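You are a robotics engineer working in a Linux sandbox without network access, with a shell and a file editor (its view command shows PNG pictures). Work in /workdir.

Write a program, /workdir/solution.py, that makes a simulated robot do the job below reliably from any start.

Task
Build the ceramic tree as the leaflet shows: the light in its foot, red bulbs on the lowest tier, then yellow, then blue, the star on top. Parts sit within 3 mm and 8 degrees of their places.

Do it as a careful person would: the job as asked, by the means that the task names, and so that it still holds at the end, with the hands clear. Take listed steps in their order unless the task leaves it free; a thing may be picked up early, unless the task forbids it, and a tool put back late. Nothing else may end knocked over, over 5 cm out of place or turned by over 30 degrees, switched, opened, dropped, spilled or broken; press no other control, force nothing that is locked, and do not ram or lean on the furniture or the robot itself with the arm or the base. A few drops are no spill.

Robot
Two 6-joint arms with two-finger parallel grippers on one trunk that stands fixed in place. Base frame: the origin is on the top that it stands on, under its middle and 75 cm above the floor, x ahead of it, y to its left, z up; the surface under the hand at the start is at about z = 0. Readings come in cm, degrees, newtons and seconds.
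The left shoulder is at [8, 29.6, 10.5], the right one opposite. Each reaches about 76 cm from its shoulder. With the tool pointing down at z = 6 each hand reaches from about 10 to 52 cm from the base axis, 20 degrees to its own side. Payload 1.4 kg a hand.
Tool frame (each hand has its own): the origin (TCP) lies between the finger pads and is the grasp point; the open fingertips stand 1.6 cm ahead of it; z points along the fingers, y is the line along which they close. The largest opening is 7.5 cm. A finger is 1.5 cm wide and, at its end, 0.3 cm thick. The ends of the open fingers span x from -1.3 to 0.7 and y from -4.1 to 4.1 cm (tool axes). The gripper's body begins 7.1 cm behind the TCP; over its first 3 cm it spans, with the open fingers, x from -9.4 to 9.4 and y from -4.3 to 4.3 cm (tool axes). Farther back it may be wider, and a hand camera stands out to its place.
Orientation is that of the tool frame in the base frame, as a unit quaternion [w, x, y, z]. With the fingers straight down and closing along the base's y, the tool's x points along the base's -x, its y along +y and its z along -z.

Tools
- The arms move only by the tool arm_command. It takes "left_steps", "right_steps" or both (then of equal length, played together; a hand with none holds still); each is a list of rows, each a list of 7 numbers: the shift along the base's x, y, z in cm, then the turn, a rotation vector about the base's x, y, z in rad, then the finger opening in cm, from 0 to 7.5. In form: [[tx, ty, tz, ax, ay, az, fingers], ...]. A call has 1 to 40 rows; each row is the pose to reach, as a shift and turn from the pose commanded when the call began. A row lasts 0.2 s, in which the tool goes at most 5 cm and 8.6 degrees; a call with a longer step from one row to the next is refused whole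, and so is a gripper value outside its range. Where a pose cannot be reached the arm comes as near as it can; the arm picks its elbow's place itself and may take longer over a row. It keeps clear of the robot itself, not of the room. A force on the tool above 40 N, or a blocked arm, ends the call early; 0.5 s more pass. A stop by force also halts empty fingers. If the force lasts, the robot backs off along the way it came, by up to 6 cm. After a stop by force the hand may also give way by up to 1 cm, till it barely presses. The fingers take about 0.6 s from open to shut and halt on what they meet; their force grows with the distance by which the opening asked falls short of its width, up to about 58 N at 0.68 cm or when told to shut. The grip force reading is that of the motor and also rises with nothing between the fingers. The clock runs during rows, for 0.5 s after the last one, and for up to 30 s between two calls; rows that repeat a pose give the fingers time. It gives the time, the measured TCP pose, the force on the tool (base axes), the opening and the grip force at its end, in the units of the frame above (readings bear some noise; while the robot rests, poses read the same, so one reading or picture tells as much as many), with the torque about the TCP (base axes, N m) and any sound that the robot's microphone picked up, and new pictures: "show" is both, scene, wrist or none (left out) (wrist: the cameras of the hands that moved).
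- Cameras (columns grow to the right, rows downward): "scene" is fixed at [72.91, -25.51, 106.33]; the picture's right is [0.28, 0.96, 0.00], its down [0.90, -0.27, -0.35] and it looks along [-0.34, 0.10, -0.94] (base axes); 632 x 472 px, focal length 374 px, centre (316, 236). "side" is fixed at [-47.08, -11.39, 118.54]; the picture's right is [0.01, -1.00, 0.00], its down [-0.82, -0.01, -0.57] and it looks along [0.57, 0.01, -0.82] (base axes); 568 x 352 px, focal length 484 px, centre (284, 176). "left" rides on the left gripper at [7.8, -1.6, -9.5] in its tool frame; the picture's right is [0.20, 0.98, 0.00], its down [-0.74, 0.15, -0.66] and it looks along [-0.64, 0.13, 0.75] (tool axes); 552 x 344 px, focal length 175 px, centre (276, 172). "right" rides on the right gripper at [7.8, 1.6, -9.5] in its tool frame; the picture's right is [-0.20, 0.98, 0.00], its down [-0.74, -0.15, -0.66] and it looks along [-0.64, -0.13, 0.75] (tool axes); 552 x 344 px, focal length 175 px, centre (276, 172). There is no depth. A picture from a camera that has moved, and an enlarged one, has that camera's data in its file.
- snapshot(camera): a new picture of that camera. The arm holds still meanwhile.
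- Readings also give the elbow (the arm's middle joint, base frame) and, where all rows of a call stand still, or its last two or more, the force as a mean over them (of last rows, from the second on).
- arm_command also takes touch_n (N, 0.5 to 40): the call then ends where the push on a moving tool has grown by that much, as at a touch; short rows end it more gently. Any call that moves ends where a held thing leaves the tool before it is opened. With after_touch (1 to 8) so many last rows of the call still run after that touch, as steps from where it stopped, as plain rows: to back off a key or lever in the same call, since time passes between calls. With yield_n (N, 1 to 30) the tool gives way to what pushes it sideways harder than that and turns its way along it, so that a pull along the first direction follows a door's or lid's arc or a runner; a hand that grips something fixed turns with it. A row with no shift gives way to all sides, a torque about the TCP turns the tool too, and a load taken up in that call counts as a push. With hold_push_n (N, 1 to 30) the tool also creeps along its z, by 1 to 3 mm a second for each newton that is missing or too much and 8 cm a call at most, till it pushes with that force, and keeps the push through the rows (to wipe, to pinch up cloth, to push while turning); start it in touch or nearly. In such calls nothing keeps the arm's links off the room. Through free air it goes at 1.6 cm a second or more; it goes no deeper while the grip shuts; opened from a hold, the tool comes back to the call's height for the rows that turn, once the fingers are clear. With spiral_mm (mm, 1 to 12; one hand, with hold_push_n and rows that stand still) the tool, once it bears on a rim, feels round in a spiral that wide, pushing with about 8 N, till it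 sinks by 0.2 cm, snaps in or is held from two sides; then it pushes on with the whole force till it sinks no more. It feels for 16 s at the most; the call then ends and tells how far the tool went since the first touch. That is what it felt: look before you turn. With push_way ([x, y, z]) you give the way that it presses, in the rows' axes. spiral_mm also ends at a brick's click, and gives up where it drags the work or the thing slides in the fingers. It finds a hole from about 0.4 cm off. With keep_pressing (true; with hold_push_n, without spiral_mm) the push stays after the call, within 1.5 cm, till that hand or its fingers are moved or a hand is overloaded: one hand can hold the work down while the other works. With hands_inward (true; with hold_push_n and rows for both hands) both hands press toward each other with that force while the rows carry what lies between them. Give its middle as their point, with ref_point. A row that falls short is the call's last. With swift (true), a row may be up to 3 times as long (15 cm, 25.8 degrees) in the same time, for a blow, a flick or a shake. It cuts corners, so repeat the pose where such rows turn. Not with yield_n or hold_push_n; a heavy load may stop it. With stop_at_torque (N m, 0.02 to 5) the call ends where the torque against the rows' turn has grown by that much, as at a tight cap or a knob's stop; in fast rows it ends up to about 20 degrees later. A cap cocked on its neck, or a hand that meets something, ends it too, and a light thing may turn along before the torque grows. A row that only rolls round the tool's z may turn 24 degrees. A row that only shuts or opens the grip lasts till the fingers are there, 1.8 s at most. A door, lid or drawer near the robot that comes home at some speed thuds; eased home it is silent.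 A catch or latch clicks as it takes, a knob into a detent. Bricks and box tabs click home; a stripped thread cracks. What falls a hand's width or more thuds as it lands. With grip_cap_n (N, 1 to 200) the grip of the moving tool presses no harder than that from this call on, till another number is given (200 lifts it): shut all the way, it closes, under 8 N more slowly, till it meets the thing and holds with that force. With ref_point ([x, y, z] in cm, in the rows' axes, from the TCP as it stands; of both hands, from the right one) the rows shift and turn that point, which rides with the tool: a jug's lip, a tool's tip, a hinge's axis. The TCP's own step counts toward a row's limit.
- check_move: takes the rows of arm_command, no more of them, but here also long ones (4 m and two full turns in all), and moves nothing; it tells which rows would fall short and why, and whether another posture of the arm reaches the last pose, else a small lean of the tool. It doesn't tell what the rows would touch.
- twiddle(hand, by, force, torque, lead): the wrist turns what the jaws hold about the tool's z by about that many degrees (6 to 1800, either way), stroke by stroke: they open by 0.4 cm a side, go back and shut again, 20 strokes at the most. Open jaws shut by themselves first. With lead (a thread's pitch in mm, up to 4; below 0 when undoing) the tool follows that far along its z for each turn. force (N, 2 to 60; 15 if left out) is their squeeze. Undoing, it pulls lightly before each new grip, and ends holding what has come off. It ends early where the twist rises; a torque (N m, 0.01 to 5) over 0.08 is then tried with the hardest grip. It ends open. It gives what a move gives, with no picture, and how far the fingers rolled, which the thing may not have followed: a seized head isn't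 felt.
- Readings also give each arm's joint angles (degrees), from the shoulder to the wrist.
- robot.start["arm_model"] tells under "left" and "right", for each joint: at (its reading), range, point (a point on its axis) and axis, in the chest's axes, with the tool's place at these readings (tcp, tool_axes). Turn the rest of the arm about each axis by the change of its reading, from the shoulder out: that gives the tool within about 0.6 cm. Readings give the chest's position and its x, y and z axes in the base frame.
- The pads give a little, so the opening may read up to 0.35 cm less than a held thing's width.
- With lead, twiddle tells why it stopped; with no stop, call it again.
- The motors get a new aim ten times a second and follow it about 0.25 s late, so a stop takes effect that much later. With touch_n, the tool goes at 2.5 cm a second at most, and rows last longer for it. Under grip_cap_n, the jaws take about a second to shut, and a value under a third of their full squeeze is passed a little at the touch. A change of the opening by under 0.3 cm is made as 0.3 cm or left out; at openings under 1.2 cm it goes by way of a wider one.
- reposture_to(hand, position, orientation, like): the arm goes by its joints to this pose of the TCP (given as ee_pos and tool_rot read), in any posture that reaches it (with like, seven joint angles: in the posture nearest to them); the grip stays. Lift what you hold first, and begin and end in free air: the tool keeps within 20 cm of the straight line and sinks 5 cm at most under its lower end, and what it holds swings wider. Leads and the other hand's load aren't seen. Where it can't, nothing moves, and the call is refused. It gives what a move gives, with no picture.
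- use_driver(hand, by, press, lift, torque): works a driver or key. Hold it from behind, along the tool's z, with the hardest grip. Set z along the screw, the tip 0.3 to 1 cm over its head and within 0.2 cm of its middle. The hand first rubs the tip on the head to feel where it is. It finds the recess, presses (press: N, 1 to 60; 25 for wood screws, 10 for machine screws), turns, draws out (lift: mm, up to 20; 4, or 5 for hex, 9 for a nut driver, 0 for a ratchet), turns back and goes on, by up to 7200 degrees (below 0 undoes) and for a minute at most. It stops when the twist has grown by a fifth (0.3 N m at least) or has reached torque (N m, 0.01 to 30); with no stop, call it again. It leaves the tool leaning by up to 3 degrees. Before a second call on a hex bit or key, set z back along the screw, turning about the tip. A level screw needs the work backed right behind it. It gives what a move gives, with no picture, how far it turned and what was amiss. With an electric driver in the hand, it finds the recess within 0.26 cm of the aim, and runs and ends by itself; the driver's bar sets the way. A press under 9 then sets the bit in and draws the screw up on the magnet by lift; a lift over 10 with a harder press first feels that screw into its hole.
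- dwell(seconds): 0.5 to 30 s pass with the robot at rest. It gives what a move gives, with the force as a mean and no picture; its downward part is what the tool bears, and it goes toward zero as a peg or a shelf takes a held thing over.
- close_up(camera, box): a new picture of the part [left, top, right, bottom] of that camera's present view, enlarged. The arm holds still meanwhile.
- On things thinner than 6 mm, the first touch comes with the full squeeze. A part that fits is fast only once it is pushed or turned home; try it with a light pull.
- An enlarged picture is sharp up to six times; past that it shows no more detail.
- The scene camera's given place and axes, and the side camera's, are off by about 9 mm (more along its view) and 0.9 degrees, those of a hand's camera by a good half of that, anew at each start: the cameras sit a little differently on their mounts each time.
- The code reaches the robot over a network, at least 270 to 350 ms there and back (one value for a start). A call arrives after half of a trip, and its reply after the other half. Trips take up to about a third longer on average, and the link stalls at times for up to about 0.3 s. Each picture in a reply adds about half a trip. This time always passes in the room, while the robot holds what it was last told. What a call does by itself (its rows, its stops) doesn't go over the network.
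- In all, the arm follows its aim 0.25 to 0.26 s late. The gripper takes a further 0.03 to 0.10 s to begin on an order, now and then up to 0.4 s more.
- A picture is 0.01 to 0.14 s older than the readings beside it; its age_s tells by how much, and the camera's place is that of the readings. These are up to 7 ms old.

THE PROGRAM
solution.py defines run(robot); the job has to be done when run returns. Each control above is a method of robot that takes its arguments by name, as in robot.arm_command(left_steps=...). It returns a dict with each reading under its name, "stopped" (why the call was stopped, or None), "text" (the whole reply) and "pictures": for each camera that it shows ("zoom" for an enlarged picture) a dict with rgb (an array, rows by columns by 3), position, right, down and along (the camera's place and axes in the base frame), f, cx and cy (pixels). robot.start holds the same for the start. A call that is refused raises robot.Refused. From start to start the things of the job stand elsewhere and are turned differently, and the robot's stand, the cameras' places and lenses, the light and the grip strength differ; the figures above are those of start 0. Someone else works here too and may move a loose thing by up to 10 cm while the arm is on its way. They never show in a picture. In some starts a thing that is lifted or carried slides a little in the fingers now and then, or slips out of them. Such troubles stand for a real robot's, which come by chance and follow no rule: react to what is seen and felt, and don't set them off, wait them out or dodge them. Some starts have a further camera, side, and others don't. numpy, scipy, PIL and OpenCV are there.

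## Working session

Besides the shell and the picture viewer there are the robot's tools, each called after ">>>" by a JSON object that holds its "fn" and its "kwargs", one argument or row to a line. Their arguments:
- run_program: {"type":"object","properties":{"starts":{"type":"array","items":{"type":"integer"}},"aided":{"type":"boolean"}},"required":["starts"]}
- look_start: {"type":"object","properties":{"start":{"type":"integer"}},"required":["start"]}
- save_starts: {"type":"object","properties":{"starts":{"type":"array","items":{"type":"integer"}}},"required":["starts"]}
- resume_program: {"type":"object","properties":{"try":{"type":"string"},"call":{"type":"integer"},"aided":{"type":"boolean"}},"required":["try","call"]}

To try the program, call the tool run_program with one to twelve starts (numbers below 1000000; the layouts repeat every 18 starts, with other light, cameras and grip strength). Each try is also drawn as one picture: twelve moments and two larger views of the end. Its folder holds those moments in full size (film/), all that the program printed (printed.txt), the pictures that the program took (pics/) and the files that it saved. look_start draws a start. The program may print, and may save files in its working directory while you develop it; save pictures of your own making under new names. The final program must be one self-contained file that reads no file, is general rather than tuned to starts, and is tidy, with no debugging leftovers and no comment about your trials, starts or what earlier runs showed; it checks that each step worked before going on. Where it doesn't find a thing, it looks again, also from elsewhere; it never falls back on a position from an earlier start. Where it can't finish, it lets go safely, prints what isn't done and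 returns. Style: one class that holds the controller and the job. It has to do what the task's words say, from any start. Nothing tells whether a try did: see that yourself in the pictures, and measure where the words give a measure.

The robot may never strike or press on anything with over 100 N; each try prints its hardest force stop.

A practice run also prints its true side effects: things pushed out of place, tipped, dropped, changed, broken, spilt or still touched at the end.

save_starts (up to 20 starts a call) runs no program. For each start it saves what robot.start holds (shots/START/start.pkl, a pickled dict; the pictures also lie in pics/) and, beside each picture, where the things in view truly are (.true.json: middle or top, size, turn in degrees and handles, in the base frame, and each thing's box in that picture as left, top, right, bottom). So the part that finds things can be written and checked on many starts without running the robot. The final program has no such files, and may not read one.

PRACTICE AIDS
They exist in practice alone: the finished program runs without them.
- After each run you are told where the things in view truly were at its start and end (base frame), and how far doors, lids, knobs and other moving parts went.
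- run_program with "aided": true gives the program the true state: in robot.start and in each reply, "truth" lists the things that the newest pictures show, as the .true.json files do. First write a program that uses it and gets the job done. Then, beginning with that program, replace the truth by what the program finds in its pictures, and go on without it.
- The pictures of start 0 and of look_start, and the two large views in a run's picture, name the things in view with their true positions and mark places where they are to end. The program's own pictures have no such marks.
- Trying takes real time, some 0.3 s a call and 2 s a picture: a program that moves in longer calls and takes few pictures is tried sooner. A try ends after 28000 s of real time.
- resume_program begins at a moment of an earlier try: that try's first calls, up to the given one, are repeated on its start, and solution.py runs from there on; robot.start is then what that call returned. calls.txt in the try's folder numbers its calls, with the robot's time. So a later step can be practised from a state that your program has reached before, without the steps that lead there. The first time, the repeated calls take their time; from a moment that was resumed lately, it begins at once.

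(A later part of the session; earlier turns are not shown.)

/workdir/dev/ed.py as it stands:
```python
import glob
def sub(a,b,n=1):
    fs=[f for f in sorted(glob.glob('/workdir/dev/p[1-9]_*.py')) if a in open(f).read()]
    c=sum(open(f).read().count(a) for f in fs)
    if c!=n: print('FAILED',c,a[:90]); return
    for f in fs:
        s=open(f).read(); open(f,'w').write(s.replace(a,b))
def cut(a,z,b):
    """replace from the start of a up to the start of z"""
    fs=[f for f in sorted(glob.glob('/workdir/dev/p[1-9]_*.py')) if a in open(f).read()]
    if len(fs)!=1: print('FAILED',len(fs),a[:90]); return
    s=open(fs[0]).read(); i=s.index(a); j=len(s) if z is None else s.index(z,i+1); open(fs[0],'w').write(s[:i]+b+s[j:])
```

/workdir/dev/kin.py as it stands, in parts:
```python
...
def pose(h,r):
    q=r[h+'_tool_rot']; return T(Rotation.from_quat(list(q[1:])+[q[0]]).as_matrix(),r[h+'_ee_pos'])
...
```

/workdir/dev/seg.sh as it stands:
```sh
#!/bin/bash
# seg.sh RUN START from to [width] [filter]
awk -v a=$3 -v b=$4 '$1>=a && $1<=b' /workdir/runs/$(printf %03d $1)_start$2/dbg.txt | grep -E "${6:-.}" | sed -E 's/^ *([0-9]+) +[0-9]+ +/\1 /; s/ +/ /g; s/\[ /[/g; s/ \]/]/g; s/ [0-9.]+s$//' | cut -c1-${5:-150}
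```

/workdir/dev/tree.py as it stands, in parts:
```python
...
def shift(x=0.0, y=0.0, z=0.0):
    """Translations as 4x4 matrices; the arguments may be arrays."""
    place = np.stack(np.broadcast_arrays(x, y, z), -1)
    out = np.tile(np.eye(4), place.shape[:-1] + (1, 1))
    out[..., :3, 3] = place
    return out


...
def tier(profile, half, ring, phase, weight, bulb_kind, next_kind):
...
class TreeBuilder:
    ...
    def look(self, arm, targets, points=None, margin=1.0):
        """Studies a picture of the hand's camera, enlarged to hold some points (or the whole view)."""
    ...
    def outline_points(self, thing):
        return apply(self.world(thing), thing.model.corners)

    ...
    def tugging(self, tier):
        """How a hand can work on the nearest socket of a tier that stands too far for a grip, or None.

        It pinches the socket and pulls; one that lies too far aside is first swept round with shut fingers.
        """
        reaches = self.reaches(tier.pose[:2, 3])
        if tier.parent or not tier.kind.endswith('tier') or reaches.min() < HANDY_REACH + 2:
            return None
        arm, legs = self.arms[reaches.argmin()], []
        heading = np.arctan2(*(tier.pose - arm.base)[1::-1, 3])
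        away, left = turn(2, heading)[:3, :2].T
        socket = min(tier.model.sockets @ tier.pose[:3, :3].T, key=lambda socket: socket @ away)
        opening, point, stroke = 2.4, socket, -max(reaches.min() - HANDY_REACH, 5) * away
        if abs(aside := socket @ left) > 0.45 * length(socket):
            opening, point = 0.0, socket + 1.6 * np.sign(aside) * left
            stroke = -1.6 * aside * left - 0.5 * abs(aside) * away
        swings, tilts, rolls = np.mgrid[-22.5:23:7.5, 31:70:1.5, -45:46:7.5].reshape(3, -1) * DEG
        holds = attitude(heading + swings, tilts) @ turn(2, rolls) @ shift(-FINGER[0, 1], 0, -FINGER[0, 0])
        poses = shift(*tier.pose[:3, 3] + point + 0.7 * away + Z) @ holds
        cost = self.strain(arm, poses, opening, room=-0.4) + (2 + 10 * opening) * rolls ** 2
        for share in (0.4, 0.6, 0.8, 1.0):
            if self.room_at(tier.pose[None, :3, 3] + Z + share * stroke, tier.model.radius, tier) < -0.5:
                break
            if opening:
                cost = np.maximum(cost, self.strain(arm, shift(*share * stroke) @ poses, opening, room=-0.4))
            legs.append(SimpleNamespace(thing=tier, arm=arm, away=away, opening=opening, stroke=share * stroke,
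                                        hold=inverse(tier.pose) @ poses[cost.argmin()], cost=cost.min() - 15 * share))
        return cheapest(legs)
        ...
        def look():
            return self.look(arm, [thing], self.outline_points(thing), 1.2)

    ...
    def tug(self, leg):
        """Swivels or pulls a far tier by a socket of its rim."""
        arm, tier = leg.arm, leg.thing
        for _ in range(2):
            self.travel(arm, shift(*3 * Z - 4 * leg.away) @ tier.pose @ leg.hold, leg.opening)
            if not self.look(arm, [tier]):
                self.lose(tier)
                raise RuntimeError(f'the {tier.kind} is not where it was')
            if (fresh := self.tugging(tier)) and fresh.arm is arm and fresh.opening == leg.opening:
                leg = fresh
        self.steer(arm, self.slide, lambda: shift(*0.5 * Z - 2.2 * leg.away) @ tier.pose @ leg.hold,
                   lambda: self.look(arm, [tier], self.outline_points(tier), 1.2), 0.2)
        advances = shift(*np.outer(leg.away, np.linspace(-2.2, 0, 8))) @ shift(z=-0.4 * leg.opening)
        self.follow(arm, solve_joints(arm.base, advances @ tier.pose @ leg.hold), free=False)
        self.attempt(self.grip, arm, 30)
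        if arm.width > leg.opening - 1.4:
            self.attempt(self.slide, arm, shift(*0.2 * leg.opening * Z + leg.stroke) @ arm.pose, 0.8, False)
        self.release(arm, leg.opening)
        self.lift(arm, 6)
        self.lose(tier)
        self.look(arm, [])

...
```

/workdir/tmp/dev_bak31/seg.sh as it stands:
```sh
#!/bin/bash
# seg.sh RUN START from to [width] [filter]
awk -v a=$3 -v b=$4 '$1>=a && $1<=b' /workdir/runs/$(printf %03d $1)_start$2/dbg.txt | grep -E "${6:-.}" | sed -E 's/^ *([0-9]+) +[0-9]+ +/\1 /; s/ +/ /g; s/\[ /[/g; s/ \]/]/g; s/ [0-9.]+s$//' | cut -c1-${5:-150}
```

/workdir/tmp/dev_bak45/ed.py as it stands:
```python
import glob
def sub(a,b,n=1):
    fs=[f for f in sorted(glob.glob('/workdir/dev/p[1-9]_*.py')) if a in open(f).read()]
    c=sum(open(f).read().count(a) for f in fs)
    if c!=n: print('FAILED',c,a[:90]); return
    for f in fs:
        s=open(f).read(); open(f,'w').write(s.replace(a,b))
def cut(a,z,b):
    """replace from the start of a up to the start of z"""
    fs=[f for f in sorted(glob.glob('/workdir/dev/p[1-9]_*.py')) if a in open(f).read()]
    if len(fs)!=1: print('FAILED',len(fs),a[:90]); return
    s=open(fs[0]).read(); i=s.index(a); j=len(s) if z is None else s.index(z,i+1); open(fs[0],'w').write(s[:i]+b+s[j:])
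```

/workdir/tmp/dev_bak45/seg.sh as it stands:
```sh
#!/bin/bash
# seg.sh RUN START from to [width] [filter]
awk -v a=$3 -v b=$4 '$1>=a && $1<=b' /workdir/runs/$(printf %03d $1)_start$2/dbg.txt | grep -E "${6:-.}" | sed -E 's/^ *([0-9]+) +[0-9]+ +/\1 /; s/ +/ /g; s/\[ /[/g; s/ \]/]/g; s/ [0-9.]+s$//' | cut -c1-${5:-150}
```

```bash
cd /workdir; cat tmp/drag.py; for r in 032_start77 034_start96 035_start96 036_start96 037_start96 038_start77 039_start96 040_start96 041_start96 042_start77; do echo == $r; grep -v " pic \|SWAY\|route" runs/$r/dbg.txt | cut -c1-150 | head -9; done
```

```text
from harness import *
def camtest(D):
    arm=D.arms[1]
    for t,r in ((65,0),(70,22),(58,0)):
        pose=shift(58,-32,9)@attitude(0,t*DEG)@turn(2,r*DEG)
        D.travel(arm,pose,0.0)
        for z in (6,4.5,3,1.5,0):
            D.attempt(D.slide,arm,shift(z=z-9)@pose,0.8,False)
            D.log('CAM',t,r,'cmd',z,'tcp',arm.pose[:3,3],'lens',D.world(arm.camera)[:3,3],'tilt %.1f'%(np.arccos(-arm.pose[2,2])/DEG),'tip %.2f'%apply(arm.pose,[(0.74,0,1.21)])[0,2])
        D.lift(arm,7)
def hook(D,kind,N,pull=10,behind=1.1,wr=3):
    tier=D.loose(kind)[0]; reaches=D.reaches(tier.pose[:2,3]); arm=D.arms[reaches.argmin()]
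    heading=np.arctan2(*(tier.pose-arm.base)[1::-1,3]); away=turn(2,heading)[:3,0]
    swings,tilts,rolls=np.mgrid[-15:16:7.5,30:76:2.5,-60:61:7.5].reshape(3,-1)*DEG
    holds=attitude(heading+swings,tilts)@turn(2,rolls)@shift(-FINGER[0,1],0,-FINGER[0,0])
    poses=shift(*(apply(tier.pose,tier.model.sockets)+behind*away+Z*1.7).T)[:,None]@holds
    D.things.remove(tier); cost=D.strain(arm,poses,0.0,weight=N,room=-0.15)+wr*rolls**2+8*tilts; D.things.append(tier)
    for p in (pull/2,pull):
        left=np.isfinite(cost); cost[left]=np.maximum(cost[left],D.strain(arm,shift(*-p*away)@poses[left],0.0,room=-0.15))
    k=cost.argmin(); j=k%len(holds); D.log('HOOK',tier.pose[:3,3],reaches,cost.min(),swings[j]/DEG,tilts[j]/DEG,rolls[j]/DEG,np.isfinite(cost).sum())
    if not np.isfinite(cost.min()): return
    hold=inverse(tier.pose)@poses.reshape(-1,4,4)[k]
    D.travel(arm,shift(*3.5*(Z-away))@tier.pose@hold,0.0); D.look(arm,[tier])
    D.steer(arm,D.slide,lambda: shift(z=0.8)@tier.pose@hold,lambda:D.look(arm,[tier],D.outline_points(tier),1.2),0.15)
    start=tier.pose@hold
    D.burden=lambda arm:-N
    D.slide(arm,start,0.8,False); D.shoot(arm.camera)
    for k in range(3):
        D.slide(arm,shift(*-pull/3*(k+1)*away)@start,0.8,False); D.shoot(arm.camera)
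    del D.burden
    D.lift(arm,5); D.lose(tier); D.look(arm,[]); D.search(kind); D.log('AFTER',D.loose(kind)[0].pose[:3,3])
== 032_start77
 108     1 PLAN tug large tier [ 79.2  -15.06   0.  ] pull 11.7 cost -11.1
 113    14   slide [ 1.64  0.39 -2.11] miss [ 0.27 -0.03  0.46] F [-3. -1. -0.] w 2.59
 115    19   slide [-0.38 -0.16 -0.43] miss [-0.18 -0.03 -0.92] F [1. 1. 0.] w 2.59
 117    23   slide [0.19 0.04 1.04] miss [ 0.11 -0.1   0.1 ] F [ 3.  1. -1.] w 2.59
 119    30   tug [ 2.28  0.57 -2.3 ] miss [0.21 0.25 1.54] F [-4. -2.  0.] w 2.29
 120    35   grip -> 1.7 16.2
 122    52   slide [-11.43  -2.3    0.8 ] miss [ 0.06 -0.02 -0.31] F [ 3.  1. -2.] w 1.59
 123    53   release -> 2.41 [-0.1  -0.11 -0.2 ]
 124    56   slide [0. 0. 6.] miss [-0.04 -0.16 -0.32] F [1. 1. 0.] w 2.41
== 034_start96
 115     1 DRAG [79.22 -9.67 -0.01] [82.48 75.35] 4.166425753090188 -7.499999999999999 65.0 45.0 699
 118    12   slide [ 3.19  0.51 -3.78] miss [ 0.29 -0.04  0.12] F [-3. -0.  0.] w 0.0
 120    17   slide [ 0.   0.  -0.7] miss [ 0.12  0.   -0.13] F [ 1. -0.  5.] w 0.0
 122    27   slide [-4.96 -1.32 -0.02] miss [-1.   -0.6  -4.11] F [4. 1. 1.] w 0.0
 124    31   slide [-3.85 -0.73  4.12] miss [-1.31 -0.27 -4.13] F [ 2. -0. -0.] w 0.0
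 126    36   slide [ 0. -0.  5.] miss [-0.05  0.01 -1.1 ] F [ 1.  0. -1.] w 0.0
 127    37 SEARCH large tier
 132    52 AFTER [79.06 -9.8  -0.  ]
 132    52     leaflet [53.45 23.06  0.02] yaw 89 tilt 0.2 seen 0 sd [1.41 0.57 0.5 ]
== 035_start96
 117     8   slide [ 0.12 -0.27 -3.55] miss [0.1  0.05 0.02] F [-0.  1.  2.] w 0.0
 117     8 CAM 65 0 cmd 6 tcp [ 58.1  -31.95   6.02] lens [ 47.28 -30.83   2.73] tilt 65.1 tip 4.84
 118     9   slide [-0.1  -0.05 -1.52] miss [ 0.09 -0.11 -0.02] F [-3. -0.  5.] w 0.0
 118     9 CAM 65 0 cmd 4.5 tcp [ 58.09 -32.11   4.48] lens [ 47.29 -30.97   1.15] tilt 65.3 tip 3.31
 119    11   slide [-0.09  0.11 -1.48] miss [0.09 0.1  1.33] F [-5. -2. 16.] w 0.0
 119    11 CAM 65 0 cmd 3 tcp [ 58.09 -31.9    4.33] lens [ 47.28 -30.79   1.  ] tilt 65.3 tip 3.16
 120    13   slide [-0.09 -0.1  -2.83] miss [ 0.06 -0.03  2.78] F [-12.  -1.  24.] w 0.0
 120    13 CAM 65 0 cmd 1.5 tcp [ 58.06 -32.03   4.28] lens [ 47.29 -30.91   0.85] tilt 65.9 tip 3.11
 121    17   slide [-0.06  0.03 -4.28] miss [0.01 0.09 3.99] F [-18.  -2.  34.] w 0.0
== 036_start96
 121    22     leaflet [53.43 23.06  0.02] yaw 89 tilt 0.2 seen 0 sd [1.41 0.57 0.51]
 121    22     small tier [ 27.89 -12.91  -0.01] yaw 2 tilt 0.0 seen 13 sd [0.34 0.15 0.15]
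 121    22     tip [44.23 14.41  0.  ] yaw -6 tilt 0.0 seen 15 sd [0.48 0.24 0.15]
 121    22     star [24.24  2.99  0.69] yaw 90 tilt 0.3 seen 9 sd [0.71 0.17 0.19]
 121    22     yellow bulb [28.27 -5.93 -0.  ] yaw 0 tilt 0.1 seen 9 sd [0.1  0.16 0.15]
 121    22     yellow bulb [30.98 18.52 -0.  ] yaw 0 tilt 0.1 seen 10 sd [0.1  0.25 0.16]
 121    22     yellow bulb [15.05 13.28  0.  ] yaw -0 tilt 0.2 seen 7 sd [0.1  0.24 0.2 ]
 121    22     red bulb [24.83 24.65  0.  ] yaw 0 tilt 0.1 seen 6 sd [0.1  0.29 0.18]
 121    22     red bulb [ 8.23 -7.45 -0.  ] yaw -0 tilt 0.1 seen 7 sd [0.1  0.17 0.22]
== 037_start96
 115     0 SEARCH large tier
 115     0 AT large tier [79.22 -9.67 -0.01] [82.48 75.35]
 115     0 PLAN tug large tier [79.22 -9.67 -0.01] pull 13.4 cost -11.9
 120    13   slide [ 1.6   0.35 -1.84] miss [ 0.08  0.11 -0.01] F [-2. -1. -0.] w 2.36
 122    21   tug [ 1.91  0.54 -1.69] miss [0.25 0.22 1.34] F [-6. -1.  1.] w 2.36
 123    26    TEXT stopped in row 1 (right hand): the held thing left the tool; the commanded pose is now the measured one
 123    26 MISHAP tug RuntimeError the right arm was stopped: stopped in row 1 (right hand): the held thing left the tool; the commanded pose is now t
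 124    28   slide [-0.  0.  2.] miss [0.25 0.03 0.69] F [-4. -1. -1.] w 0.0
 124    28 SEARCH large tier
== 038_start77
 108     0 SEARCH large tier
 108     0 AT large tier [ 79.2  -15.06   0.  ] [86.22 73.71]
 108     0 PLAN tug large tier [ 79.2  -15.06   0.  ] pull 11.7 cost -13.5
 113    14   slide [ 1.56  0.23 -2.23] miss [0.07 0.06 0.35] F [-4. -2.  0.] w 2.59
 115    18   slide [-0.07 -0.31 -0.31] miss [ 0.06 -0.06 -0.22] F [ 2.  1. -0.] w 2.59
 117    24   tug [ 2.03  0.38 -1.4 ] miss [0.06 0.15 0.99] F [-5. -1.  1.] w 2.29
 118    28   grip -> 1.52 26.0
 120    46   slide [-11.45  -2.31   0.6 ] miss [ 0.4  -0.06  0.03] F [ 2.  0. -0.] w 1.44
 121    48   release -> 2.44 [-0.16 -0.07 -0.29]
== 039_start96
 115     0 PLAN tug large tier [79.22 -9.67 -0.01] pull 13.4 cost -11.9
 120    13   slide [ 1.31  0.31 -2.46] miss [ 0.34 -0.07  0.31] F [-2. -1. -0.] w 2.36
 122    17   slide [-0.38 -0.01 -0.34] miss [-0.25 -0.13 -0.89] F [4. 1. 1.] w 2.36
 124    21   slide [0.28 0.09 1.  ] miss [-0.01 -0.09 -0.12] F [-1. -1. -0.] w 2.36
 126    28   tug [ 2.03  0.68 -1.53] miss [0.69 0.12 2.59] F [-5. -1.  1.] w 2.36
 131    37   grip -> 1.56 27.9
 135    70   slide [-12.84  -3.62   0.6 ] miss [ 0.01 -0.07 -0.6 ] F [ 3.  1. -1.] w 1.52
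 136    74   release -> 2.44 [-0.06 -0.03 -0.11]
 137    76   slide [0. 0. 6.] miss [ 0.09  0.09 -0.21] F [-0.  0. -1.] w 2.44
== 040_start96
 115     1 PLAN tug large tier [79.22 -9.67 -0.01] pull 13.4 cost -6.1
 120    14   slide [ 1.84  0.46 -2.51] miss [0.1  0.19 0.12] F [-2. -1.  0.] w 2.36
 122    20   tug [ 1.7   0.55 -1.63] miss [0.06 0.19 0.78] F [-4. -1.  1.] w 2.36
 125    26   grip -> 0.0 33.5
 128    30   release -> 2.4 [0.1  0.78 0.58]
 129    33   slide [-0.  0.  4.] miss [ 0.   -0.52 -0.03] F [-4. -1.  1.] w 2.4
 130    34     leaflet [53.43 23.05  0.02] yaw 89 tilt 0.2 seen 0 sd [1.41 0.57 0.51]
 130    34     small tier [ 27.89 -12.91  -0.01] yaw 2 tilt 0.0 seen 13 sd [0.34 0.15 0.15]
 130    34     tip [44.23 14.41  0.01] yaw -6 tilt 0.0 seen 15 sd [0.48 0.24 0.15]
== 041_start96
 115     0 SEARCH large tier
 115     0 AT large tier [79.22 -9.67 -0.01] yaw 13 [82.48 75.35]
 115     0 Traceback (most recent call last):
  File "/workdir/dev/harness.py", line 121, in session
    body(D)
    ~~~~^^^
  File "solution.py", line 8, in body
    if D.attempt(D.tug,l): D.recover()
       ~~~~~~~~~^^^^^^^^^
== 042_start77
 108     0 SEARCH large tier
 108     3 AT large tier [ 79.2  -15.06   0.  ] yaw 14 [86.22 73.71]
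 108     3 Traceback (most recent call last):
  File "/workdir/dev/harness.py", line 121, in session
    body(D)
    ~~~~^^^
  File "solution.py", line 8, in body
    if D.attempt(D.tug,l): D.recover()
       ~~~~~~~~~^^^^^^^^^
```

```bash
cd /workdir; grep "CAM\|slide" runs/035_start96/dbg.txt | cut -c1-130 | tail -24; for r in 043_start96 044_start77 046_start113 045_start1*; do grep -h " tug \|grip ->" runs/$r/dbg.txt | grep -A1 " tug \[" | grep -v "^--" | cut -c1-100 | paste - - ; done 2>/dev/null | head -30
```

```text
 126    30   slide [ 0.07 -0.12 -1.57] miss [0.21 0.13 1.6 ] F [-4. -1.  7.] w 0.0
 126    30 CAM 70 22 cmd 3 tcp [ 58.21 -31.87   4.6 ] lens [ 48.1  -28.09   1.06] tilt 71.7 tip 3.57
 127    33   slide [-0.21 -0.13 -3.1 ] miss [0.63 0.27 3.42] F [-8. -3. 14.] w 0.0
 127    33 CAM 70 22 cmd 1.5 tcp [ 58.63 -31.73   4.92] lens [ 48.65 -27.98   0.99] tilt 74.3 tip 3.94
 128    37   slide [-0.63 -0.27 -4.92] miss [1.1  0.21 5.32] F [-11.  -6.  22.] w 0.0
 128    37 CAM 70 22 cmd 0 tcp [ 59.1  -31.79   5.32] lens [ 49.3  -28.02   0.97] tilt 77.2 tip 4.40
 129    41   slide [0. 0. 7.] miss [-0.02 -0.02 -0.33] F [-1.  0. -2.] w 0.0
 131    47   slide [-0.01  0.21 -3.3 ] miss [-0.02  0.12 -0.  ] F [ 1. -1.  1.] w 0.0
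 131    47 CAM 58 0 cmd 6 tcp [ 57.98 -31.88   6.  ] lens [ 46.84 -30.8    4.08] tilt 58.0 tip 4.73
 132    49   slide [ 0.02 -0.12 -1.5 ] miss [-0.13 -0.17  0.03] F [-1.  1. -1.] w 0.0
 132    49 CAM 58 0 cmd 4.5 tcp [ 57.87 -32.17   4.53] lens [ 46.73 -30.96   2.65] tilt 57.7 tip 3.25
 133    51   slide [ 0.13  0.17 -1.53] miss [-0.13  0.13  0.11] F [ 0.  0. -0.] w 0.0
 133    51 CAM 58 0 cmd 3 tcp [ 57.87 -31.87   3.11] lens [ 46.71 -30.8    1.28] tilt 57.5 tip 1.84
 134    53   slide [ 0.13 -0.13 -1.61] miss [-0.16 -0.13  0.86] F [-4.  0.  9.] w 0.0
 134    53 CAM 58 0 cmd 1.5 tcp [ 57.84 -32.13   2.36] lens [ 46.67 -31.03   0.55] tilt 57.4 tip 1.08
 135    55   slide [ 0.16  0.13 -2.36] miss [-0.15  0.01  2.25] F [-8. -2. 21.] w 0.0
 135    55 CAM 58 0 cmd 0 tcp [ 57.85 -31.99   2.25] lens [ 46.69 -30.91   0.42] tilt 57.5 tip 0.98
 136    57   slide [0. 0. 7.] miss [ 0.07  0.11 -0.4 ] F [-1.  0. -1.] w 0.0
 139    68   slide [ 3.34  1.05 -3.47] miss [-0.08  0.1  -0.03] F [-3. -1. -1.] w 0.0
 141    73   slide [ 0.1   0.02 -0.67] miss [ 0.32 -0.03 -0.26] F [1. 0. 4.] w 0.0
 143    85   slide [-3.52 -0.87  0.25] miss [ 0.64 -0.01  0.01] F [5. 1. 3.] w 0.0
 145    93   slide [-3.85 -0.88 -0.  ] miss [-0.02 -0.42 -1.57] F [3. 1. 3.] w 0.0
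 147    97   slide [-3.16 -0.64  1.57] miss [-0.04 -0.43 -1.59] F [2. 1. 1.] w 0.0
 149   101   slide [0. 0. 5.] miss [-0.09  0.13 -0.86] F [ 1. -0. -1.] w 0.0
 128    25   tug [ 1.9   0.65 -0.73] miss [ 0.15 -0.07  1.2 ] F [-5. -1.  0.] w 0.0	 129    26   grip -> 0.0 0.1
 145    65   tug [ 2.16  0.7  -0.56] miss [0.26 0.06 0.35] F [-5. -1.  0.] w 0.0	 146    66   grip -> 0.0 0.1
 164   120   tug [ 2.01  0.65 -1.33] miss [ 0.03 -0.2   0.55] F [-7. -2.  2.] w 2.4	 165   123   grip -> 1.68 25.3
 128    37   tug [ 2.27  0.51 -0.41] miss [-0.    0.12  0.43] F [-3. -0.  1.] w 0.0	 129    39   grip -> 0.0 40.7
 148    96   tug [ 2.15  0.3  -1.42] miss [-0.07  0.11  0.41] F [-4. -0.  1.] w 2.41	 149   100   grip -> 1.63 25.7
 167   155   tug [ 1.99 -0.58 -0.44] miss [0.06 0.01 0.08] F [-4.  1. -1.] w 0.0	 168   156   grip -> 0.0 41.8
 185   199   tug [ 2.09 -0.65 -1.4 ] miss [ 0.36 -0.02  0.98] F [-4.  1.  2.] w 2.41	 186   203   grip -> 1.66 27.0
 117   249   tug [ 2.01  0.38 -0.63] miss [-0.12 -0.04 -0.16] F [-4. -1. -1.] w 0.0	 118   250   grip -> 0.0 40.3
 155   336   tug [ 2.22  0.34 -1.62] miss [-0.05  0.19  0.58] F [-5. -1.  0.] w 2.4	 156   338   grip -> 1.59 26.8
 398   896   tug [ 2.18 -0.36 -0.49] miss [ 0.14 -0.05  0.28] F [-0.  0. -0.] w 0.0	 399   897   grip -> 0.0 0.1
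 414   939   tug [ 2.15 -0.44 -1.43] miss [ 0.15 -0.17  1.19] F [-4.  1.  2.] w 2.4	 415   942   grip -> 0.11 0.1
 429   975   tug [ 2.   -0.54 -1.75] miss [ 0.22 -0.01  1.28] F [-5.  2.  1.] w 2.4	 430   976   grip -> 0.08 0.0
 444  1009   tug [ 2.07 -0.54 -1.39] miss [ 0.28 -0.39  1.32] F [-5.  2.  1.] w 2.38	 445  1012   grip -> 0.0 26.2
 463  1052   tug [ 2.1  -0.61 -1.65] miss [0.26 0.06 1.13] F [-1.  2.  1.] w 2.4	 464  1054   grip -> 0.0 42.5
 500  1124   tug [ 2.16 -0.54 -1.03] miss [ 0.02 -0.14  1.15] F [-3.  2.  1.] w 2.4	 501  1128   grip -> 0.0 29.8
 515  1158   tug [ 2.   -0.61 -1.66] miss [ 0.21 -0.02  1.11] F [-3.  0.  1.] w 2.4	 516  1161   grip -> 0.0 16.7
  71   172   tug [ 2.15 -0.61 -1.29] miss [-0.05  0.    0.6 ] F [-4.  1.  1.] w 2.38	  72   175   grip -> 1.51 26.1
```

```bash
cd /workdir/dev; python3 - <<'E'
from ed import *
sub("""        poses = shift(*tier.pose[:3, 3] + point + 0.7 * away + Z) @ holds
""","""        holds = shift(z=0.3 + opening / 2 * abs(holds[:, 2, 1])) @ holds
        poses = shift(*tier.pose[:3, 3] + point + 0.45 * away) @ holds
""")
sub("""                   lambda: self.look(arm, [tier], self.outline_points(tier), 1.2), 0.2)
        advances = shift(*np.outer(leg.away, np.linspace(-2.2, 0, 8))) @ shift(z=-0.4 * leg.opening)
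""","""                   lambda: self.look(arm, [tier], self.outline_points(tier), 1.2) or self.look(arm, [tier]) or True, 0.2)
        advances = shift(*np.outer(leg.away, np.linspace(-2.2, 0, 8))) @ shift(z=-0.5 * leg.opening)
""")
E
cd ..; bash dev/seg.sh 46 113 176 196 220;  bash dev/seg.sh 46 113 219 225 220; bash dev/seg.sh 46 113 250 261 220; python3 dev/ov.py 46:113 3 560 192 193 194 223 224 260
```

```text
176 grip -> 3.56 33.1
177 slide [0. 0. 6.] miss [0.35 -0.15 1.73] F [-4. -0. -4.] w 3.56
178 pic right f319 large:0.78/0
179 route right [31.3 -14.1 15.2] [52. -28. 134. 28. 42. 33.] miss [-0.08 -0.13 -0.67]
180 pic right f174 large:0.69/0 foot:0.73/0 !medium:0.44/0 light:0.62/0 board:0.93/0
181 route right [31.5 -23.8 15.9] [27. -47. 142. 27. 23. 14.] miss [0.15 0.08 0.04]
182 pic right f205 large:0.66/0 foot:1.00/2 !medium:0.55/2 !light:0.43/0 yellow:1.00/1 yellow:1.00/0
183 alight [-0.12 -0.21 -3.62] miss [-0.11 -0.03 0.06] F [1. 1. -2.] w 3.56
184 pic right f318 large:0.63/0 foot:0.81/1 medium:0.68/2 yellow:0.90/0 red:1.00/0
185 alight [0.1 0.08 -0.06] miss [-0.06 -0.12 0.11] F [0. 1. -2.] w 3.56
186 pic right f318 !large:0.59/0 !large:0.60/0 !large:0.60/0 large:0.59/0 foot:0.81/4 !medium:0.57/2 yellow:1.00/1 red:1.00/1
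187 alight [0.06 0.19 -0.11] miss [0.09 0.03 -0.02] F [0. -1. -1.] w 3.56
188 pic right f318 !large:0.58/0 !large:0.57/0 !large:0.56/0 large:0.58/0 foot:0.79/1 medium:0.62/1 yellow:1.00/0 red:1.00/0
188 REL aligned [0.07 0.02 2.04] tilt [0.13 0.26] yaw -0.1 sd [0.05 0.03 0.03] host [32.02 -23.9 0.01] ht 0.0
189 slide [0. -0. -2.24] miss [0.55 -0.03 1.25] F [-4. -1. 2.] w 3.59
189 REL down [0.87 0.01 1.08] tilt [-2.14 -0.03] yaw -0.7 sd [0.08 0.07 0.12] host [32.02 -23.9 0.01] ht 0.0
190 slide [0. -0. 1.2] miss [0.03 0.14 0.18] F [1. -0. -4.] w 3.56
191 alight [-0.66 -0.16 -0.39] miss [0.04 -0.05 0.05] F [0. 0. -2.] w 3.56
192 pic right f318 !large:0.52/19 !large:0.52/1 !large:0.52/0 large:0.52/19 foot:0.81/0 !medium:0.59/1 yellow:1.00/0 red:1.00/0
193 alight [-0.12 0.05 -0.07] miss [-0.08 0.11 -0.06] F [0. 0. -3.] w 3.56
194 pic right f302 !large:0.38/3 !large:0.39/1 !large:0.42/0 !large:0.38/3 foot:0.93/1 !medium:0.54/0 yellow:0.95/0
194 MISHAP advance RuntimeError the right hand has lost sight of its work
195 slide [0. -0. 4.] miss [0.1 0.05 -0.09] F [-0. -0. -4.] w 3.56
195 PLAN large tier [32. -23.8 9.9] right tilt 99 cost 16.0 -> table None [60. 4. 0.]
196 route right [59.4 3.1 10.8] [25. 40. 79. -4. -31. -16.] miss [-0.17 -0.32 0.49]
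219 TEXT the right upper arm leant on something, up to 11 N
219 route left [15.3 -22.4 18.3] [-77. 21. 79. 26. 9. 6.] miss [0.36 1.07 2.6]
220 SWAY 0.28 deg 0.06 cm
220 pic left f174 !large:0.59/1 !large:0.60/0 !large:0.35/1 large:0.59/1 foot:0.93/4 light:0.96/0
221 TEXT the right upper arm leant on something, up to 6 N
221 route left [31.4 -24.8 14.3] [-60. 45. 51. 35. 24. 19.] miss [-0.49 -1.34 -1.35]
222 SWAY 0.25 deg 0.05 cm
222 pic left f208 !large:0.46/0 !large:0.45/0 !large:0.31/0 large:0.46/0 foot:0.79/3
223 alight [0.78 1.44 -2.18] miss [-0.19 -0.77 0.69] F [1. -3. 2.] w 3.56
224 SWAY 0.29 deg 0.06 cm
224 pic left f284 !large:0.44/0 !large:0.45/0 !large:0.16/0 !large:0.44/0 foot:0.73/0
224 MISHAP advance RuntimeError the left hand has lost sight of its work
225 slide [0. -0. 4.] miss [0.27 0.74 -0.68] F [-1. 2. -3.] w 3.56
225 PLAN large tier [32. -24.1 10.] left tilt 99 cost 13.0 -> table None [60. 8. 0.]
250 pic left f174 !large:0.61/0 !large:0.61/0 !large:0.39/1 large:0.61/0 foot:0.90/2 light:0.88/0
251 TEXT the right upper arm leant on something, up to 6 N
251 route left [31. -24.7 13.8] [-60. 44. 54. 34. 24. 18.] miss [-0.82 -1.25 -1.73]
252 pic left f212 !large:0.46/0 !large:0.46/0 !large:0.27/1 large:0.46/0 foot:0.63/2
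253 alight [1.08 1.34 -1.74] miss [0.03 -0.62 0.66] F [0. -1. -2.] w 3.59
254 SWAY 0.28 deg 0.05 cm
254 pic left f286 !large:0.48/0 !large:0.48/0 !large:0.15/0 large:0.48/0 foot:0.85/0
255 alight [-0.04 0.66 -0.6] miss [0.1 0.03 -0.75] F [2. -2. -2.] w 3.59
256 SWAY 0.29 deg 0.09 cm
256 pic left f286 !large:0.48/0 !large:0.47/0 !large:0.26/0 large:0.48/0 foot:0.70/2
257 alight [-0.07 -0.01 0.82] miss [0.06 0.12 -0.51] F [1. -2. -2.] w 3.59
258 SWAY 0.29 deg 0.01 cm
258 pic left f286 !large:0.49/0 !large:0.49/0 !large:0.26/0 large:0.49/0 foot:0.84/1
259 alight [0. -0.08 0.57] miss [-0.1 0.2 -0.33] F [2. -2. -2.] w 3.59
260 SWAY 0.29 deg 0.02 cm
260 pic left f286 !large:0.43/0 !large:0.44/0 !large:0.24/0 !large:0.43/0 foot:0.77/5
260 MISHAP advance RuntimeError the left hand has lost sight of its work
261 slide [0. 0. 4.] miss [0.26 0.17 0.74] F [-0. 2. -4.] w 3.59
261 PLAN large tier [32.1 -23.6 10.5] left tilt 99 cost 13.0 -> table None [60. 8. 0.]Traceback (most recent call last):
  File "/workdir/dev/ov.py", line 28, in <module>
    R=load(sys.argv[1]); mont([draw(R[abs(int(n))],plain=int(n)<0) for n in sys.argv[4:]],'/workdir/tmp/m.png',int(sys.argv[2]),int(sys.argv[3]))
                                    ~^^^^^^^^^^^^^
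KeyError: 193
```

View /workdir/tmp/m.png

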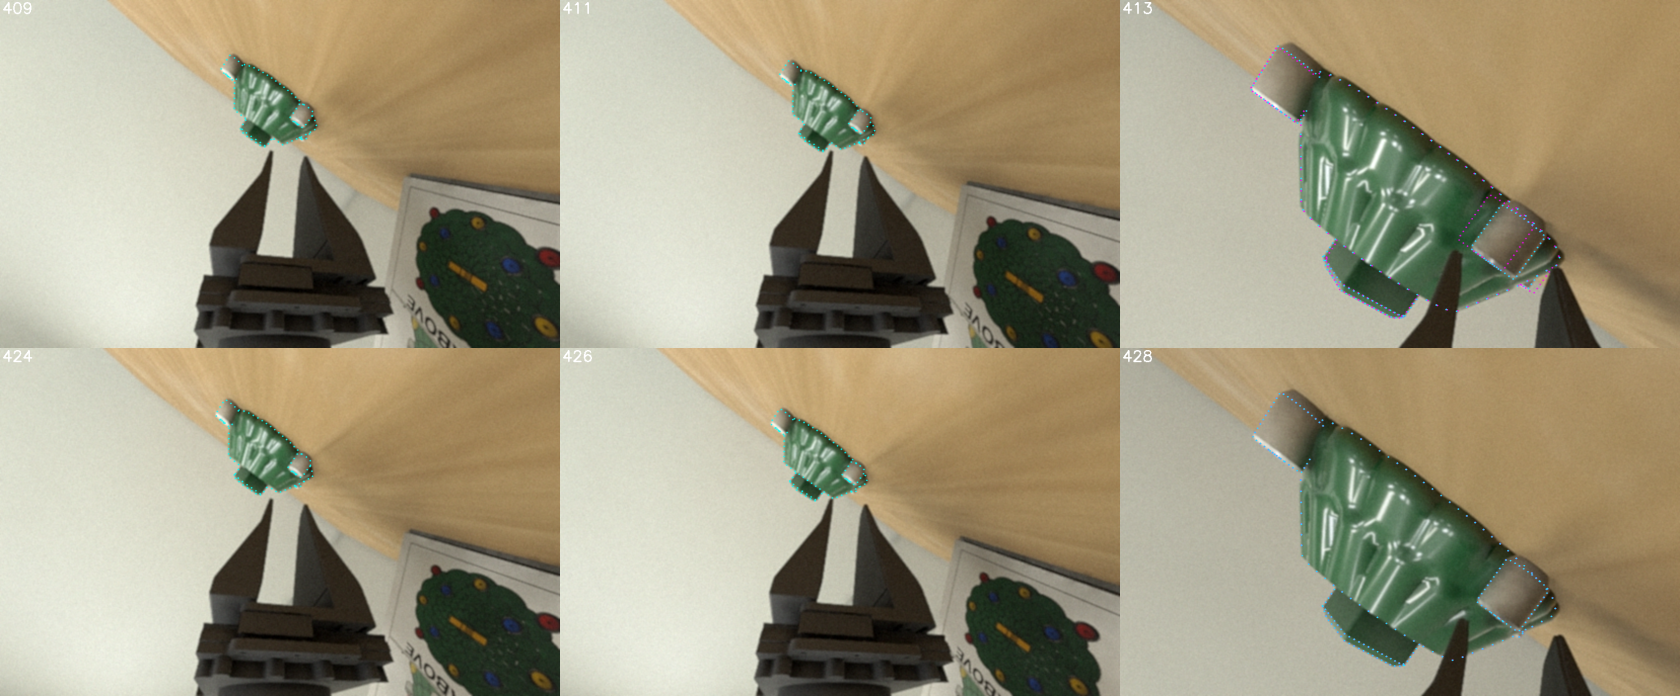

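```bash
cd /workdir; export OMP_NUM_THREADS=1; grep -H "TEXT" runs/04[56]_*/dbg.txt runs/033_*/dbg.txt | sed 's/runs.//;s/.dbg.txt//' | cut -c1-170 | head -50; bash dev/seg.sh 46 113 196 219 160 "route|slide|PLAN"; python3 dev/ov.py 46:113 3 560 188 192 194 220 222 260
```

```text
045_start102: 475  1170    TEXT stopped in row 7 (left hand): the held thing left the tool; the commanded pose is now the measured one
045_start104: 354   882    TEXT right hand out of reach, approached as far as the arm can: row 4 (row 4: joint 4 at its end (1 is at the shoulder); short by 2.4 cm and 2.
045_start104: 355   886    TEXT right hand out of reach, approached as far as the arm can: row 5 (row 5: joint 4 at its end (1 is at the shoulder); short by 2.7 cm and 4.
045_start104: 356   892    TEXT right hand out of reach, approached as far as the arm can: row 5 (row 5: joint 4 at its end (1 is at the shoulder); short by 2.6 cm and 3.
045_start104: 357   899    TEXT right hand out of reach, approached as far as the arm can: row 4 (row 4: joint 4 at its end (1 is at the shoulder); short by 2.7 cm and 3.
045_start104: 358   905    TEXT right hand out of reach, approached as far as the arm can: row 4 (row 4: joint 4 at its end (1 is at the shoulder); short by 2.8 cm and 3.
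045_start107: 284   712    TEXT right hand out of reach, approached as far as the arm can: row 10 (row 10: joint 4 at its end (1 is at the shoulder); short by 2.7 cm and 
045_start99: 536  1327    TEXT stopped in row 3 (right hand): the held thing left the tool; the commanded pose is now the measured one
046_start111: 313   717    TEXT the left forearm leant on something, up to 10 N
046_start111: 315   720    TEXT the left forearm leant on something, up to 9 N
046_start111: 317   723    TEXT the left forearm leant on something, up to 12 N
046_start111: 319   727    TEXT the left forearm leant on something, up to 7 N
046_start111: 320   730    TEXT the left forearm leant on something, up to 5 N
046_start113: 219   485    TEXT the right upper arm leant on something, up to 11 N
046_start113: 221   492    TEXT the right upper arm leant on something, up to 6 N
046_start113: 249   571    TEXT the right upper arm leant on something, up to 12 N
046_start113: 251   579    TEXT the right upper arm leant on something, up to 6 N
046_start113: 281   654    TEXT the right upper arm leant on something, up to 12 N
046_start113: 283   660    TEXT the right upper arm leant on something, up to 6 N
046_start113: 484  1096    TEXT stopped in row 5 (left hand): the force on the tool passed its limit at 40 N (the readings are from after the stop); the commanded pose is
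046_start114: 145   314    TEXT stopped in row 1 (right hand): the held thing left the tool; the commanded pose is now the measured one
046_start128: 432  1048    TEXT stopped in row 12 (right hand): the held thing left the tool; the commanded pose is now the measured one
046_start129: 336   774    TEXT left hand out of reach, approached as far as the arm can: row 12 (row 12: joint 4 at its end (1 is at the shoulder); short by 0.6 cm and 1
046_start132: 142   352    TEXT stopped in row 14 (right hand): the held thing left the tool; the commanded pose is now the measured one
046_start132: 510  1243    TEXT stopped in row 7 (right hand): the held thing left the tool; the commanded pose is now the measured one
033_start79: 172   490    TEXT stopped in row 8 (right hand): the held thing left the tool; the commanded pose is now the measured one
033_start79: 492  1310    TEXT right hand out of reach, approached as far as the arm can: row 6 (row 6: joint 4 at its end (1 is at the shoulder); short by 0.7 cm and 3.0
033_start84: 308   842    TEXT stopped in row 7 (left hand): the held thing left the tool; the commanded pose is now the measured one
033_start85: 176   436    TEXT right hand out of reach, approached as far as the arm can: row 4 (row 4: the arm would meet the robot's body; short by 0.8 cm and 0.0 degre
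033_start85: 180   445    TEXT right hand out of reach, approached as far as the arm can: row 5 (row 5: the arm would meet the robot's body; short by 1.2 cm and 0.0 degre
033_start85: 184   453    TEXT right hand out of reach, approached as far as the arm can: row 4 (row 4: the arm would meet the robot's body; short by 0.4 cm and 0.0 degre
033_start85: 190   470    TEXT right hand out of reach, approached as far as the arm can: row 5 (row 5: the arm would meet the robot's body; short by 0.7 cm and 0.0 degre
033_start85: 192   472    TEXT right hand out of reach, approached as far as the arm can: row 2 (row 2: the arm would meet the robot's body; short by 0.7 cm and 1.0 degre
033_start85: 199   491    TEXT right hand out of reach, approached as far as the arm can: row 2 (row 2: the arm would meet the robot's body; short by 1.0 cm and 0.0 degre
033_start85: 219   528    TEXT right hand out of reach, approached as far as the arm can: row 5 (row 5: the arm would meet the robot's body; short by 0.8 cm and 0.0 degre
033_start85: 224   539    TEXT right hand out of reach, approached as far as the arm can: row 4 (row 4: the arm would meet the robot's body; short by 1.0 cm and 0.0 degre
033_start86: 158   398    TEXT right hand out of reach, approached as far as the arm can: row 13 (row 13: joint 4 at its end (1 is at the shoulder); short by 0.7 cm and 3
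033_start86: 368   977    TEXT right hand out of reach, approached as far as the arm can: row 6 (row 6: joint 4 at its end (1 is at the shoulder); short by 1.4 cm and 2.0
033_start96: 124   312    TEXT stopped in row 15 (right hand): the held thing left the tool; the commanded pose is now the measured one
196 route right [59.4 3.1 10.8] [25. 40. 79. -4. -31. -16.] miss [-0.17 -0.32 0.49]
197 slide [0.17 0.32 -4.04] miss [-0. 0.21 0.17] F [0. -0. -2.] w 3.56
199 slide [-0. -0. -1.17] miss [0.19 0.21 0.72] F [0. -0. -1.] w 3.56
201 slide [-0. -0. 3.15] miss [0.14 -0.01 0.03] F [-1. -1. -2.] w 5.16
202 PLAN large tier [60.2 4.1 -0.] left tilt 52 cost 7.0 -> foot 0 [32. -23.9 4.]
204 route right [26.1 -46.6 41.6] [-40. -24. 72. 66. -0. -1.] miss [-0.19 0.09 1.25]
205 route left [59.5 4.2 12.6] [-25. 38. 68. 22. 4. 2.] miss [-0.19 -0.17 0.46]
207 slide [0.21 0.24 -5.06] miss [0.01 0.12 -0.1] F [0. 0. 1.] w 5.21
209 slide [0.19 0.25 0.12] miss [0.06 -0.03 -0.03] F [0. -0. 0.] w 5.21
216 slide [0. -0. 6.] miss [0.31 0.18 -0.5] F [0. -1. -4.] w 3.56
219 route left [15.3 -22.4 18.3] [-77. 21. 79. 26. 9. 6.] miss [0.36 1.07 2.6]
```

View /workdir/tmp/m.png

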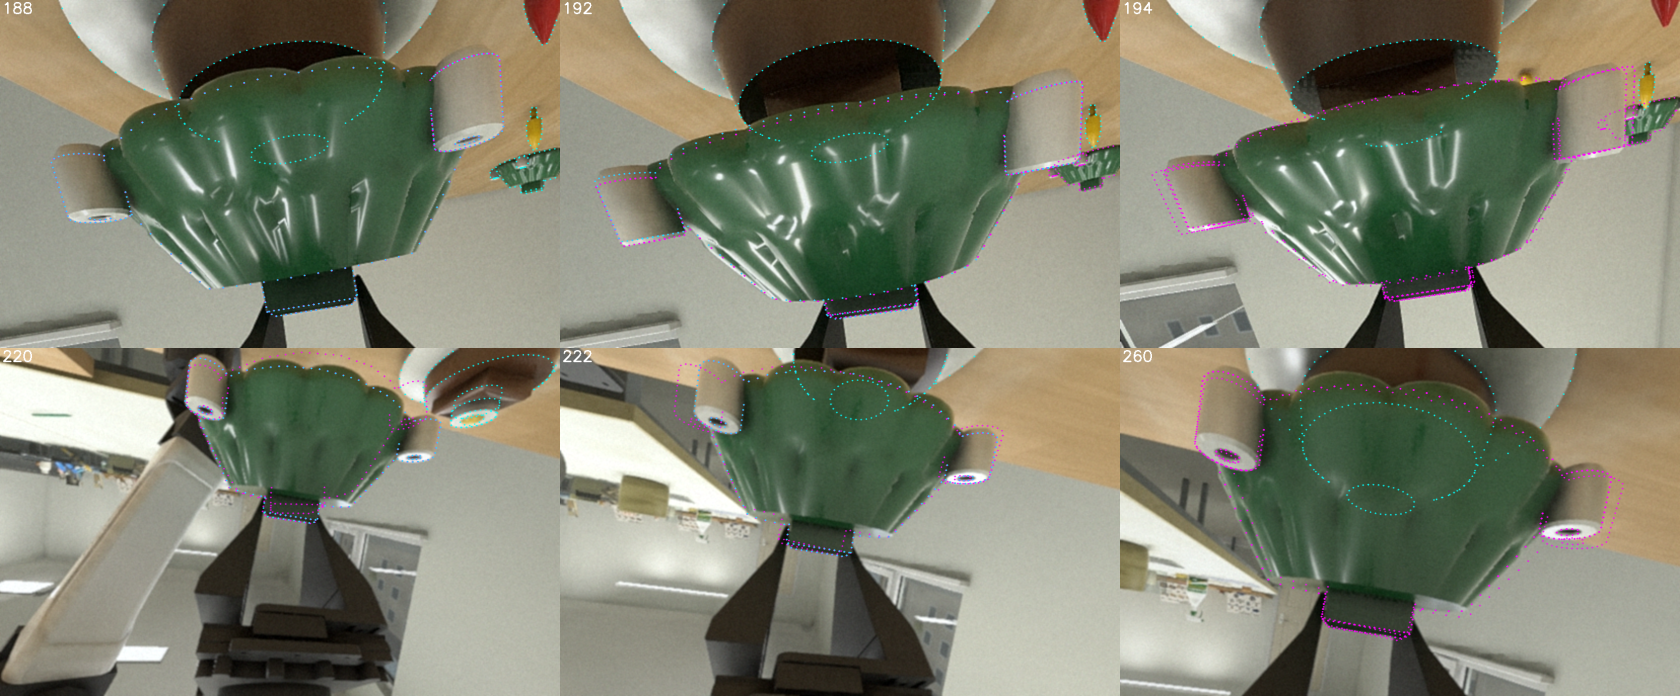

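```bash
cd /workdir; cat > dev/legs.py <<'E'
import sys,glob,re,collections,numpy as np
rows=[]
for run in sys.argv[1:]:
  for f in sorted(glob.glob('/workdir/runs/%03d_start*/dbg.txt'%int(run))):
    cur=None
    for l in open(f):
        m=re.match(r'\s*(\d+)\s+\d+ PLAN (.*?) \[(.*?)\] (left|right) tilt (-?\d+) cost ([\d.]+) -> (.*?) (\d|None) \[',l)
        if ' PLAN ' in l:
            if cur: cur['calls']=int(l.split()[0])-cur['n']
            cur=None
        if m:
            cur=dict(f=f.split('/')[-2],n=int(m[1]),kind=m[2].split()[-1] if 'bulb' in m[2] else m[2],tilt=int(m[5]),cost=float(m[6]),host=m[7],final=m[8]!='None',downs=0,mis=[],calls=0); rows.append(cur)
        elif cur and 'REL down' in l: cur['downs']+=1
        elif cur and 'MISHAP' in l: cur['mis'].append(l.split('Error')[-1].strip()[:50])
S=collections.defaultdict(list)
for r in rows:
    if r['final'] and r['tilt']!=99: S[r['kind'].split()[-1],int(np.digitize(r['tilt'],[-50,-20,16,31,46]))].append(r)
nm=['<-50','-45..-22','-15..15','22..30','37..45','>50']
for k in sorted(S):
    v=S[k]; print('%-6s %-9s n=%3d mishaps %2d downs %.2f calls %.0f'%(k[0],nm[k[1]],len(v),sum(bool(r['mis']) for r in v),np.mean([r['downs'] for r in v]),np.mean([r['calls'] for r in v if r['calls']] or [0])))
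for r in rows:
    if r['mis'] and 'slipped' not in r['mis'][0]: print(r['f'],r['n'],r['kind'],r['tilt'],r['cost'],r['host'],r['downs'],r['mis'][0])
E
python3 dev/legs.py 45 46
```

```text
bulb   <-50      n=  5 mishaps  4 downs 0.20 calls 17
bulb   -45..-22  n=  4 mishaps  1 downs 1.00 calls 25
bulb   -15..15   n=103 mishaps  1 downs 1.07 calls 22
bulb   22..30    n=128 mishaps  2 downs 1.11 calls 22
bulb   37..45    n= 23 mishaps  1 downs 1.13 calls 23
bulb   >50       n= 13 mishaps  3 downs 1.31 calls 28
light  -15..15   n= 17 mishaps  0 downs 1.12 calls 21
light  22..30    n=  7 mishaps  0 downs 1.00 calls 25
star   37..45    n= 20 mishaps  0 downs 1.50 calls 0
tier   -15..15   n=  2 mishaps  0 downs 1.00 calls 24
tier   22..30    n= 42 mishaps  4 downs 0.90 calls 23
tier   37..45    n= 19 mishaps  0 downs 1.00 calls 25
tier   >50       n= 13 mishaps  5 downs 1.31 calls 30
tip    37..45    n= 23 mishaps  4 downs 2.87 calls 40
045_start102 466 tip 45 3.9 small tier 0 the left arm was stopped: stopped in row 7 (left h
045_start103 368 bulb 52 5.0 small tier 0 the right hand has lost sight of its work
045_start103 404 bulb 52 14.7 small tier 5 the blue bulb does not go into its place
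045_start104 344 bulb 45 13.1 small tier 0 the right arm falls short
045_start104 354 bulb 99 4.2 small tier 0 the right arm falls short
045_start104 355 bulb 99 13.3 board 0 the right arm falls short
045_start104 356 bulb 99 13.4 board 0 the right arm falls short
045_start104 357 bulb 99 13.4 board 0 the right arm falls short
045_start106 62 large tier 22 3.0 foot 0 the right hand has lost sight of its work
045_start106 67 large tier 22 4.1 foot 0 the large tier is not where it was
045_start107 272 bulb -15 6.4 medium tier 0 the right arm falls short
045_start99 425 bulb -68 6.2 small tier 0 the right hand does not see its work
045_start99 442 bulb 99 2.9 small tier 0 the right hand does not see its work
045_start99 454 bulb -75 8.6 small tier 0 the right hand does not see its work
045_start99 476 bulb -68 9.7 small tier 0 the right hand does not see its work
045_start99 500 bulb -52 12.7 small tier 0 the right hand does not see its work
045_start99 524 bulb -45 13.7 small tier 0 the right arm was stopped: stopped in row 3 (right
046_start111 309 bulb 68 6.8 medium tier 1 the left hand has lost sight of its work
046_start111 445 bulb 30 4.7 small tier 5 the blue bulb does not go into its place
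046_start111 513 tip 38 3.5 small tier 8 the tip does not go into its place
046_start111 591 tip 99 2.1 small tier 1 the right hand does not see its work
046_start113 167 large tier 60 15.0 foot 1 the right hand has lost sight of its work
046_start113 202 large tier 52 7.0 foot 0 the left hand has lost sight of its work
046_start113 232 large tier 52 7.7 foot 0 the left hand has lost sight of its work
046_start113 359 bulb 30 4.9 large tier 0 the left hand has lost sight of its work
046_start114 175 large tier 60 13.0 foot 0 the right hand does not see its work
046_start114 588 tip 45 3.6 small tier 8 the tip does not go into its place
046_start128 422 tip 38 3.6 small tier 0 the right arm was stopped: stopped in row 12 (righ
046_start129 334 small tier 30 3.5 medium tier 0 the left arm falls short
046_start132 283 medium tier 60 8.3 large tier 5 the medium tier does not go into its place
046_start132 345 medium tier 99 2.2 large tier 5 the medium tier does not go into its place
046_start132 502 small tier 22 3.3 medium tier 0 the right arm was stopped: stopped in row 7 (right
```

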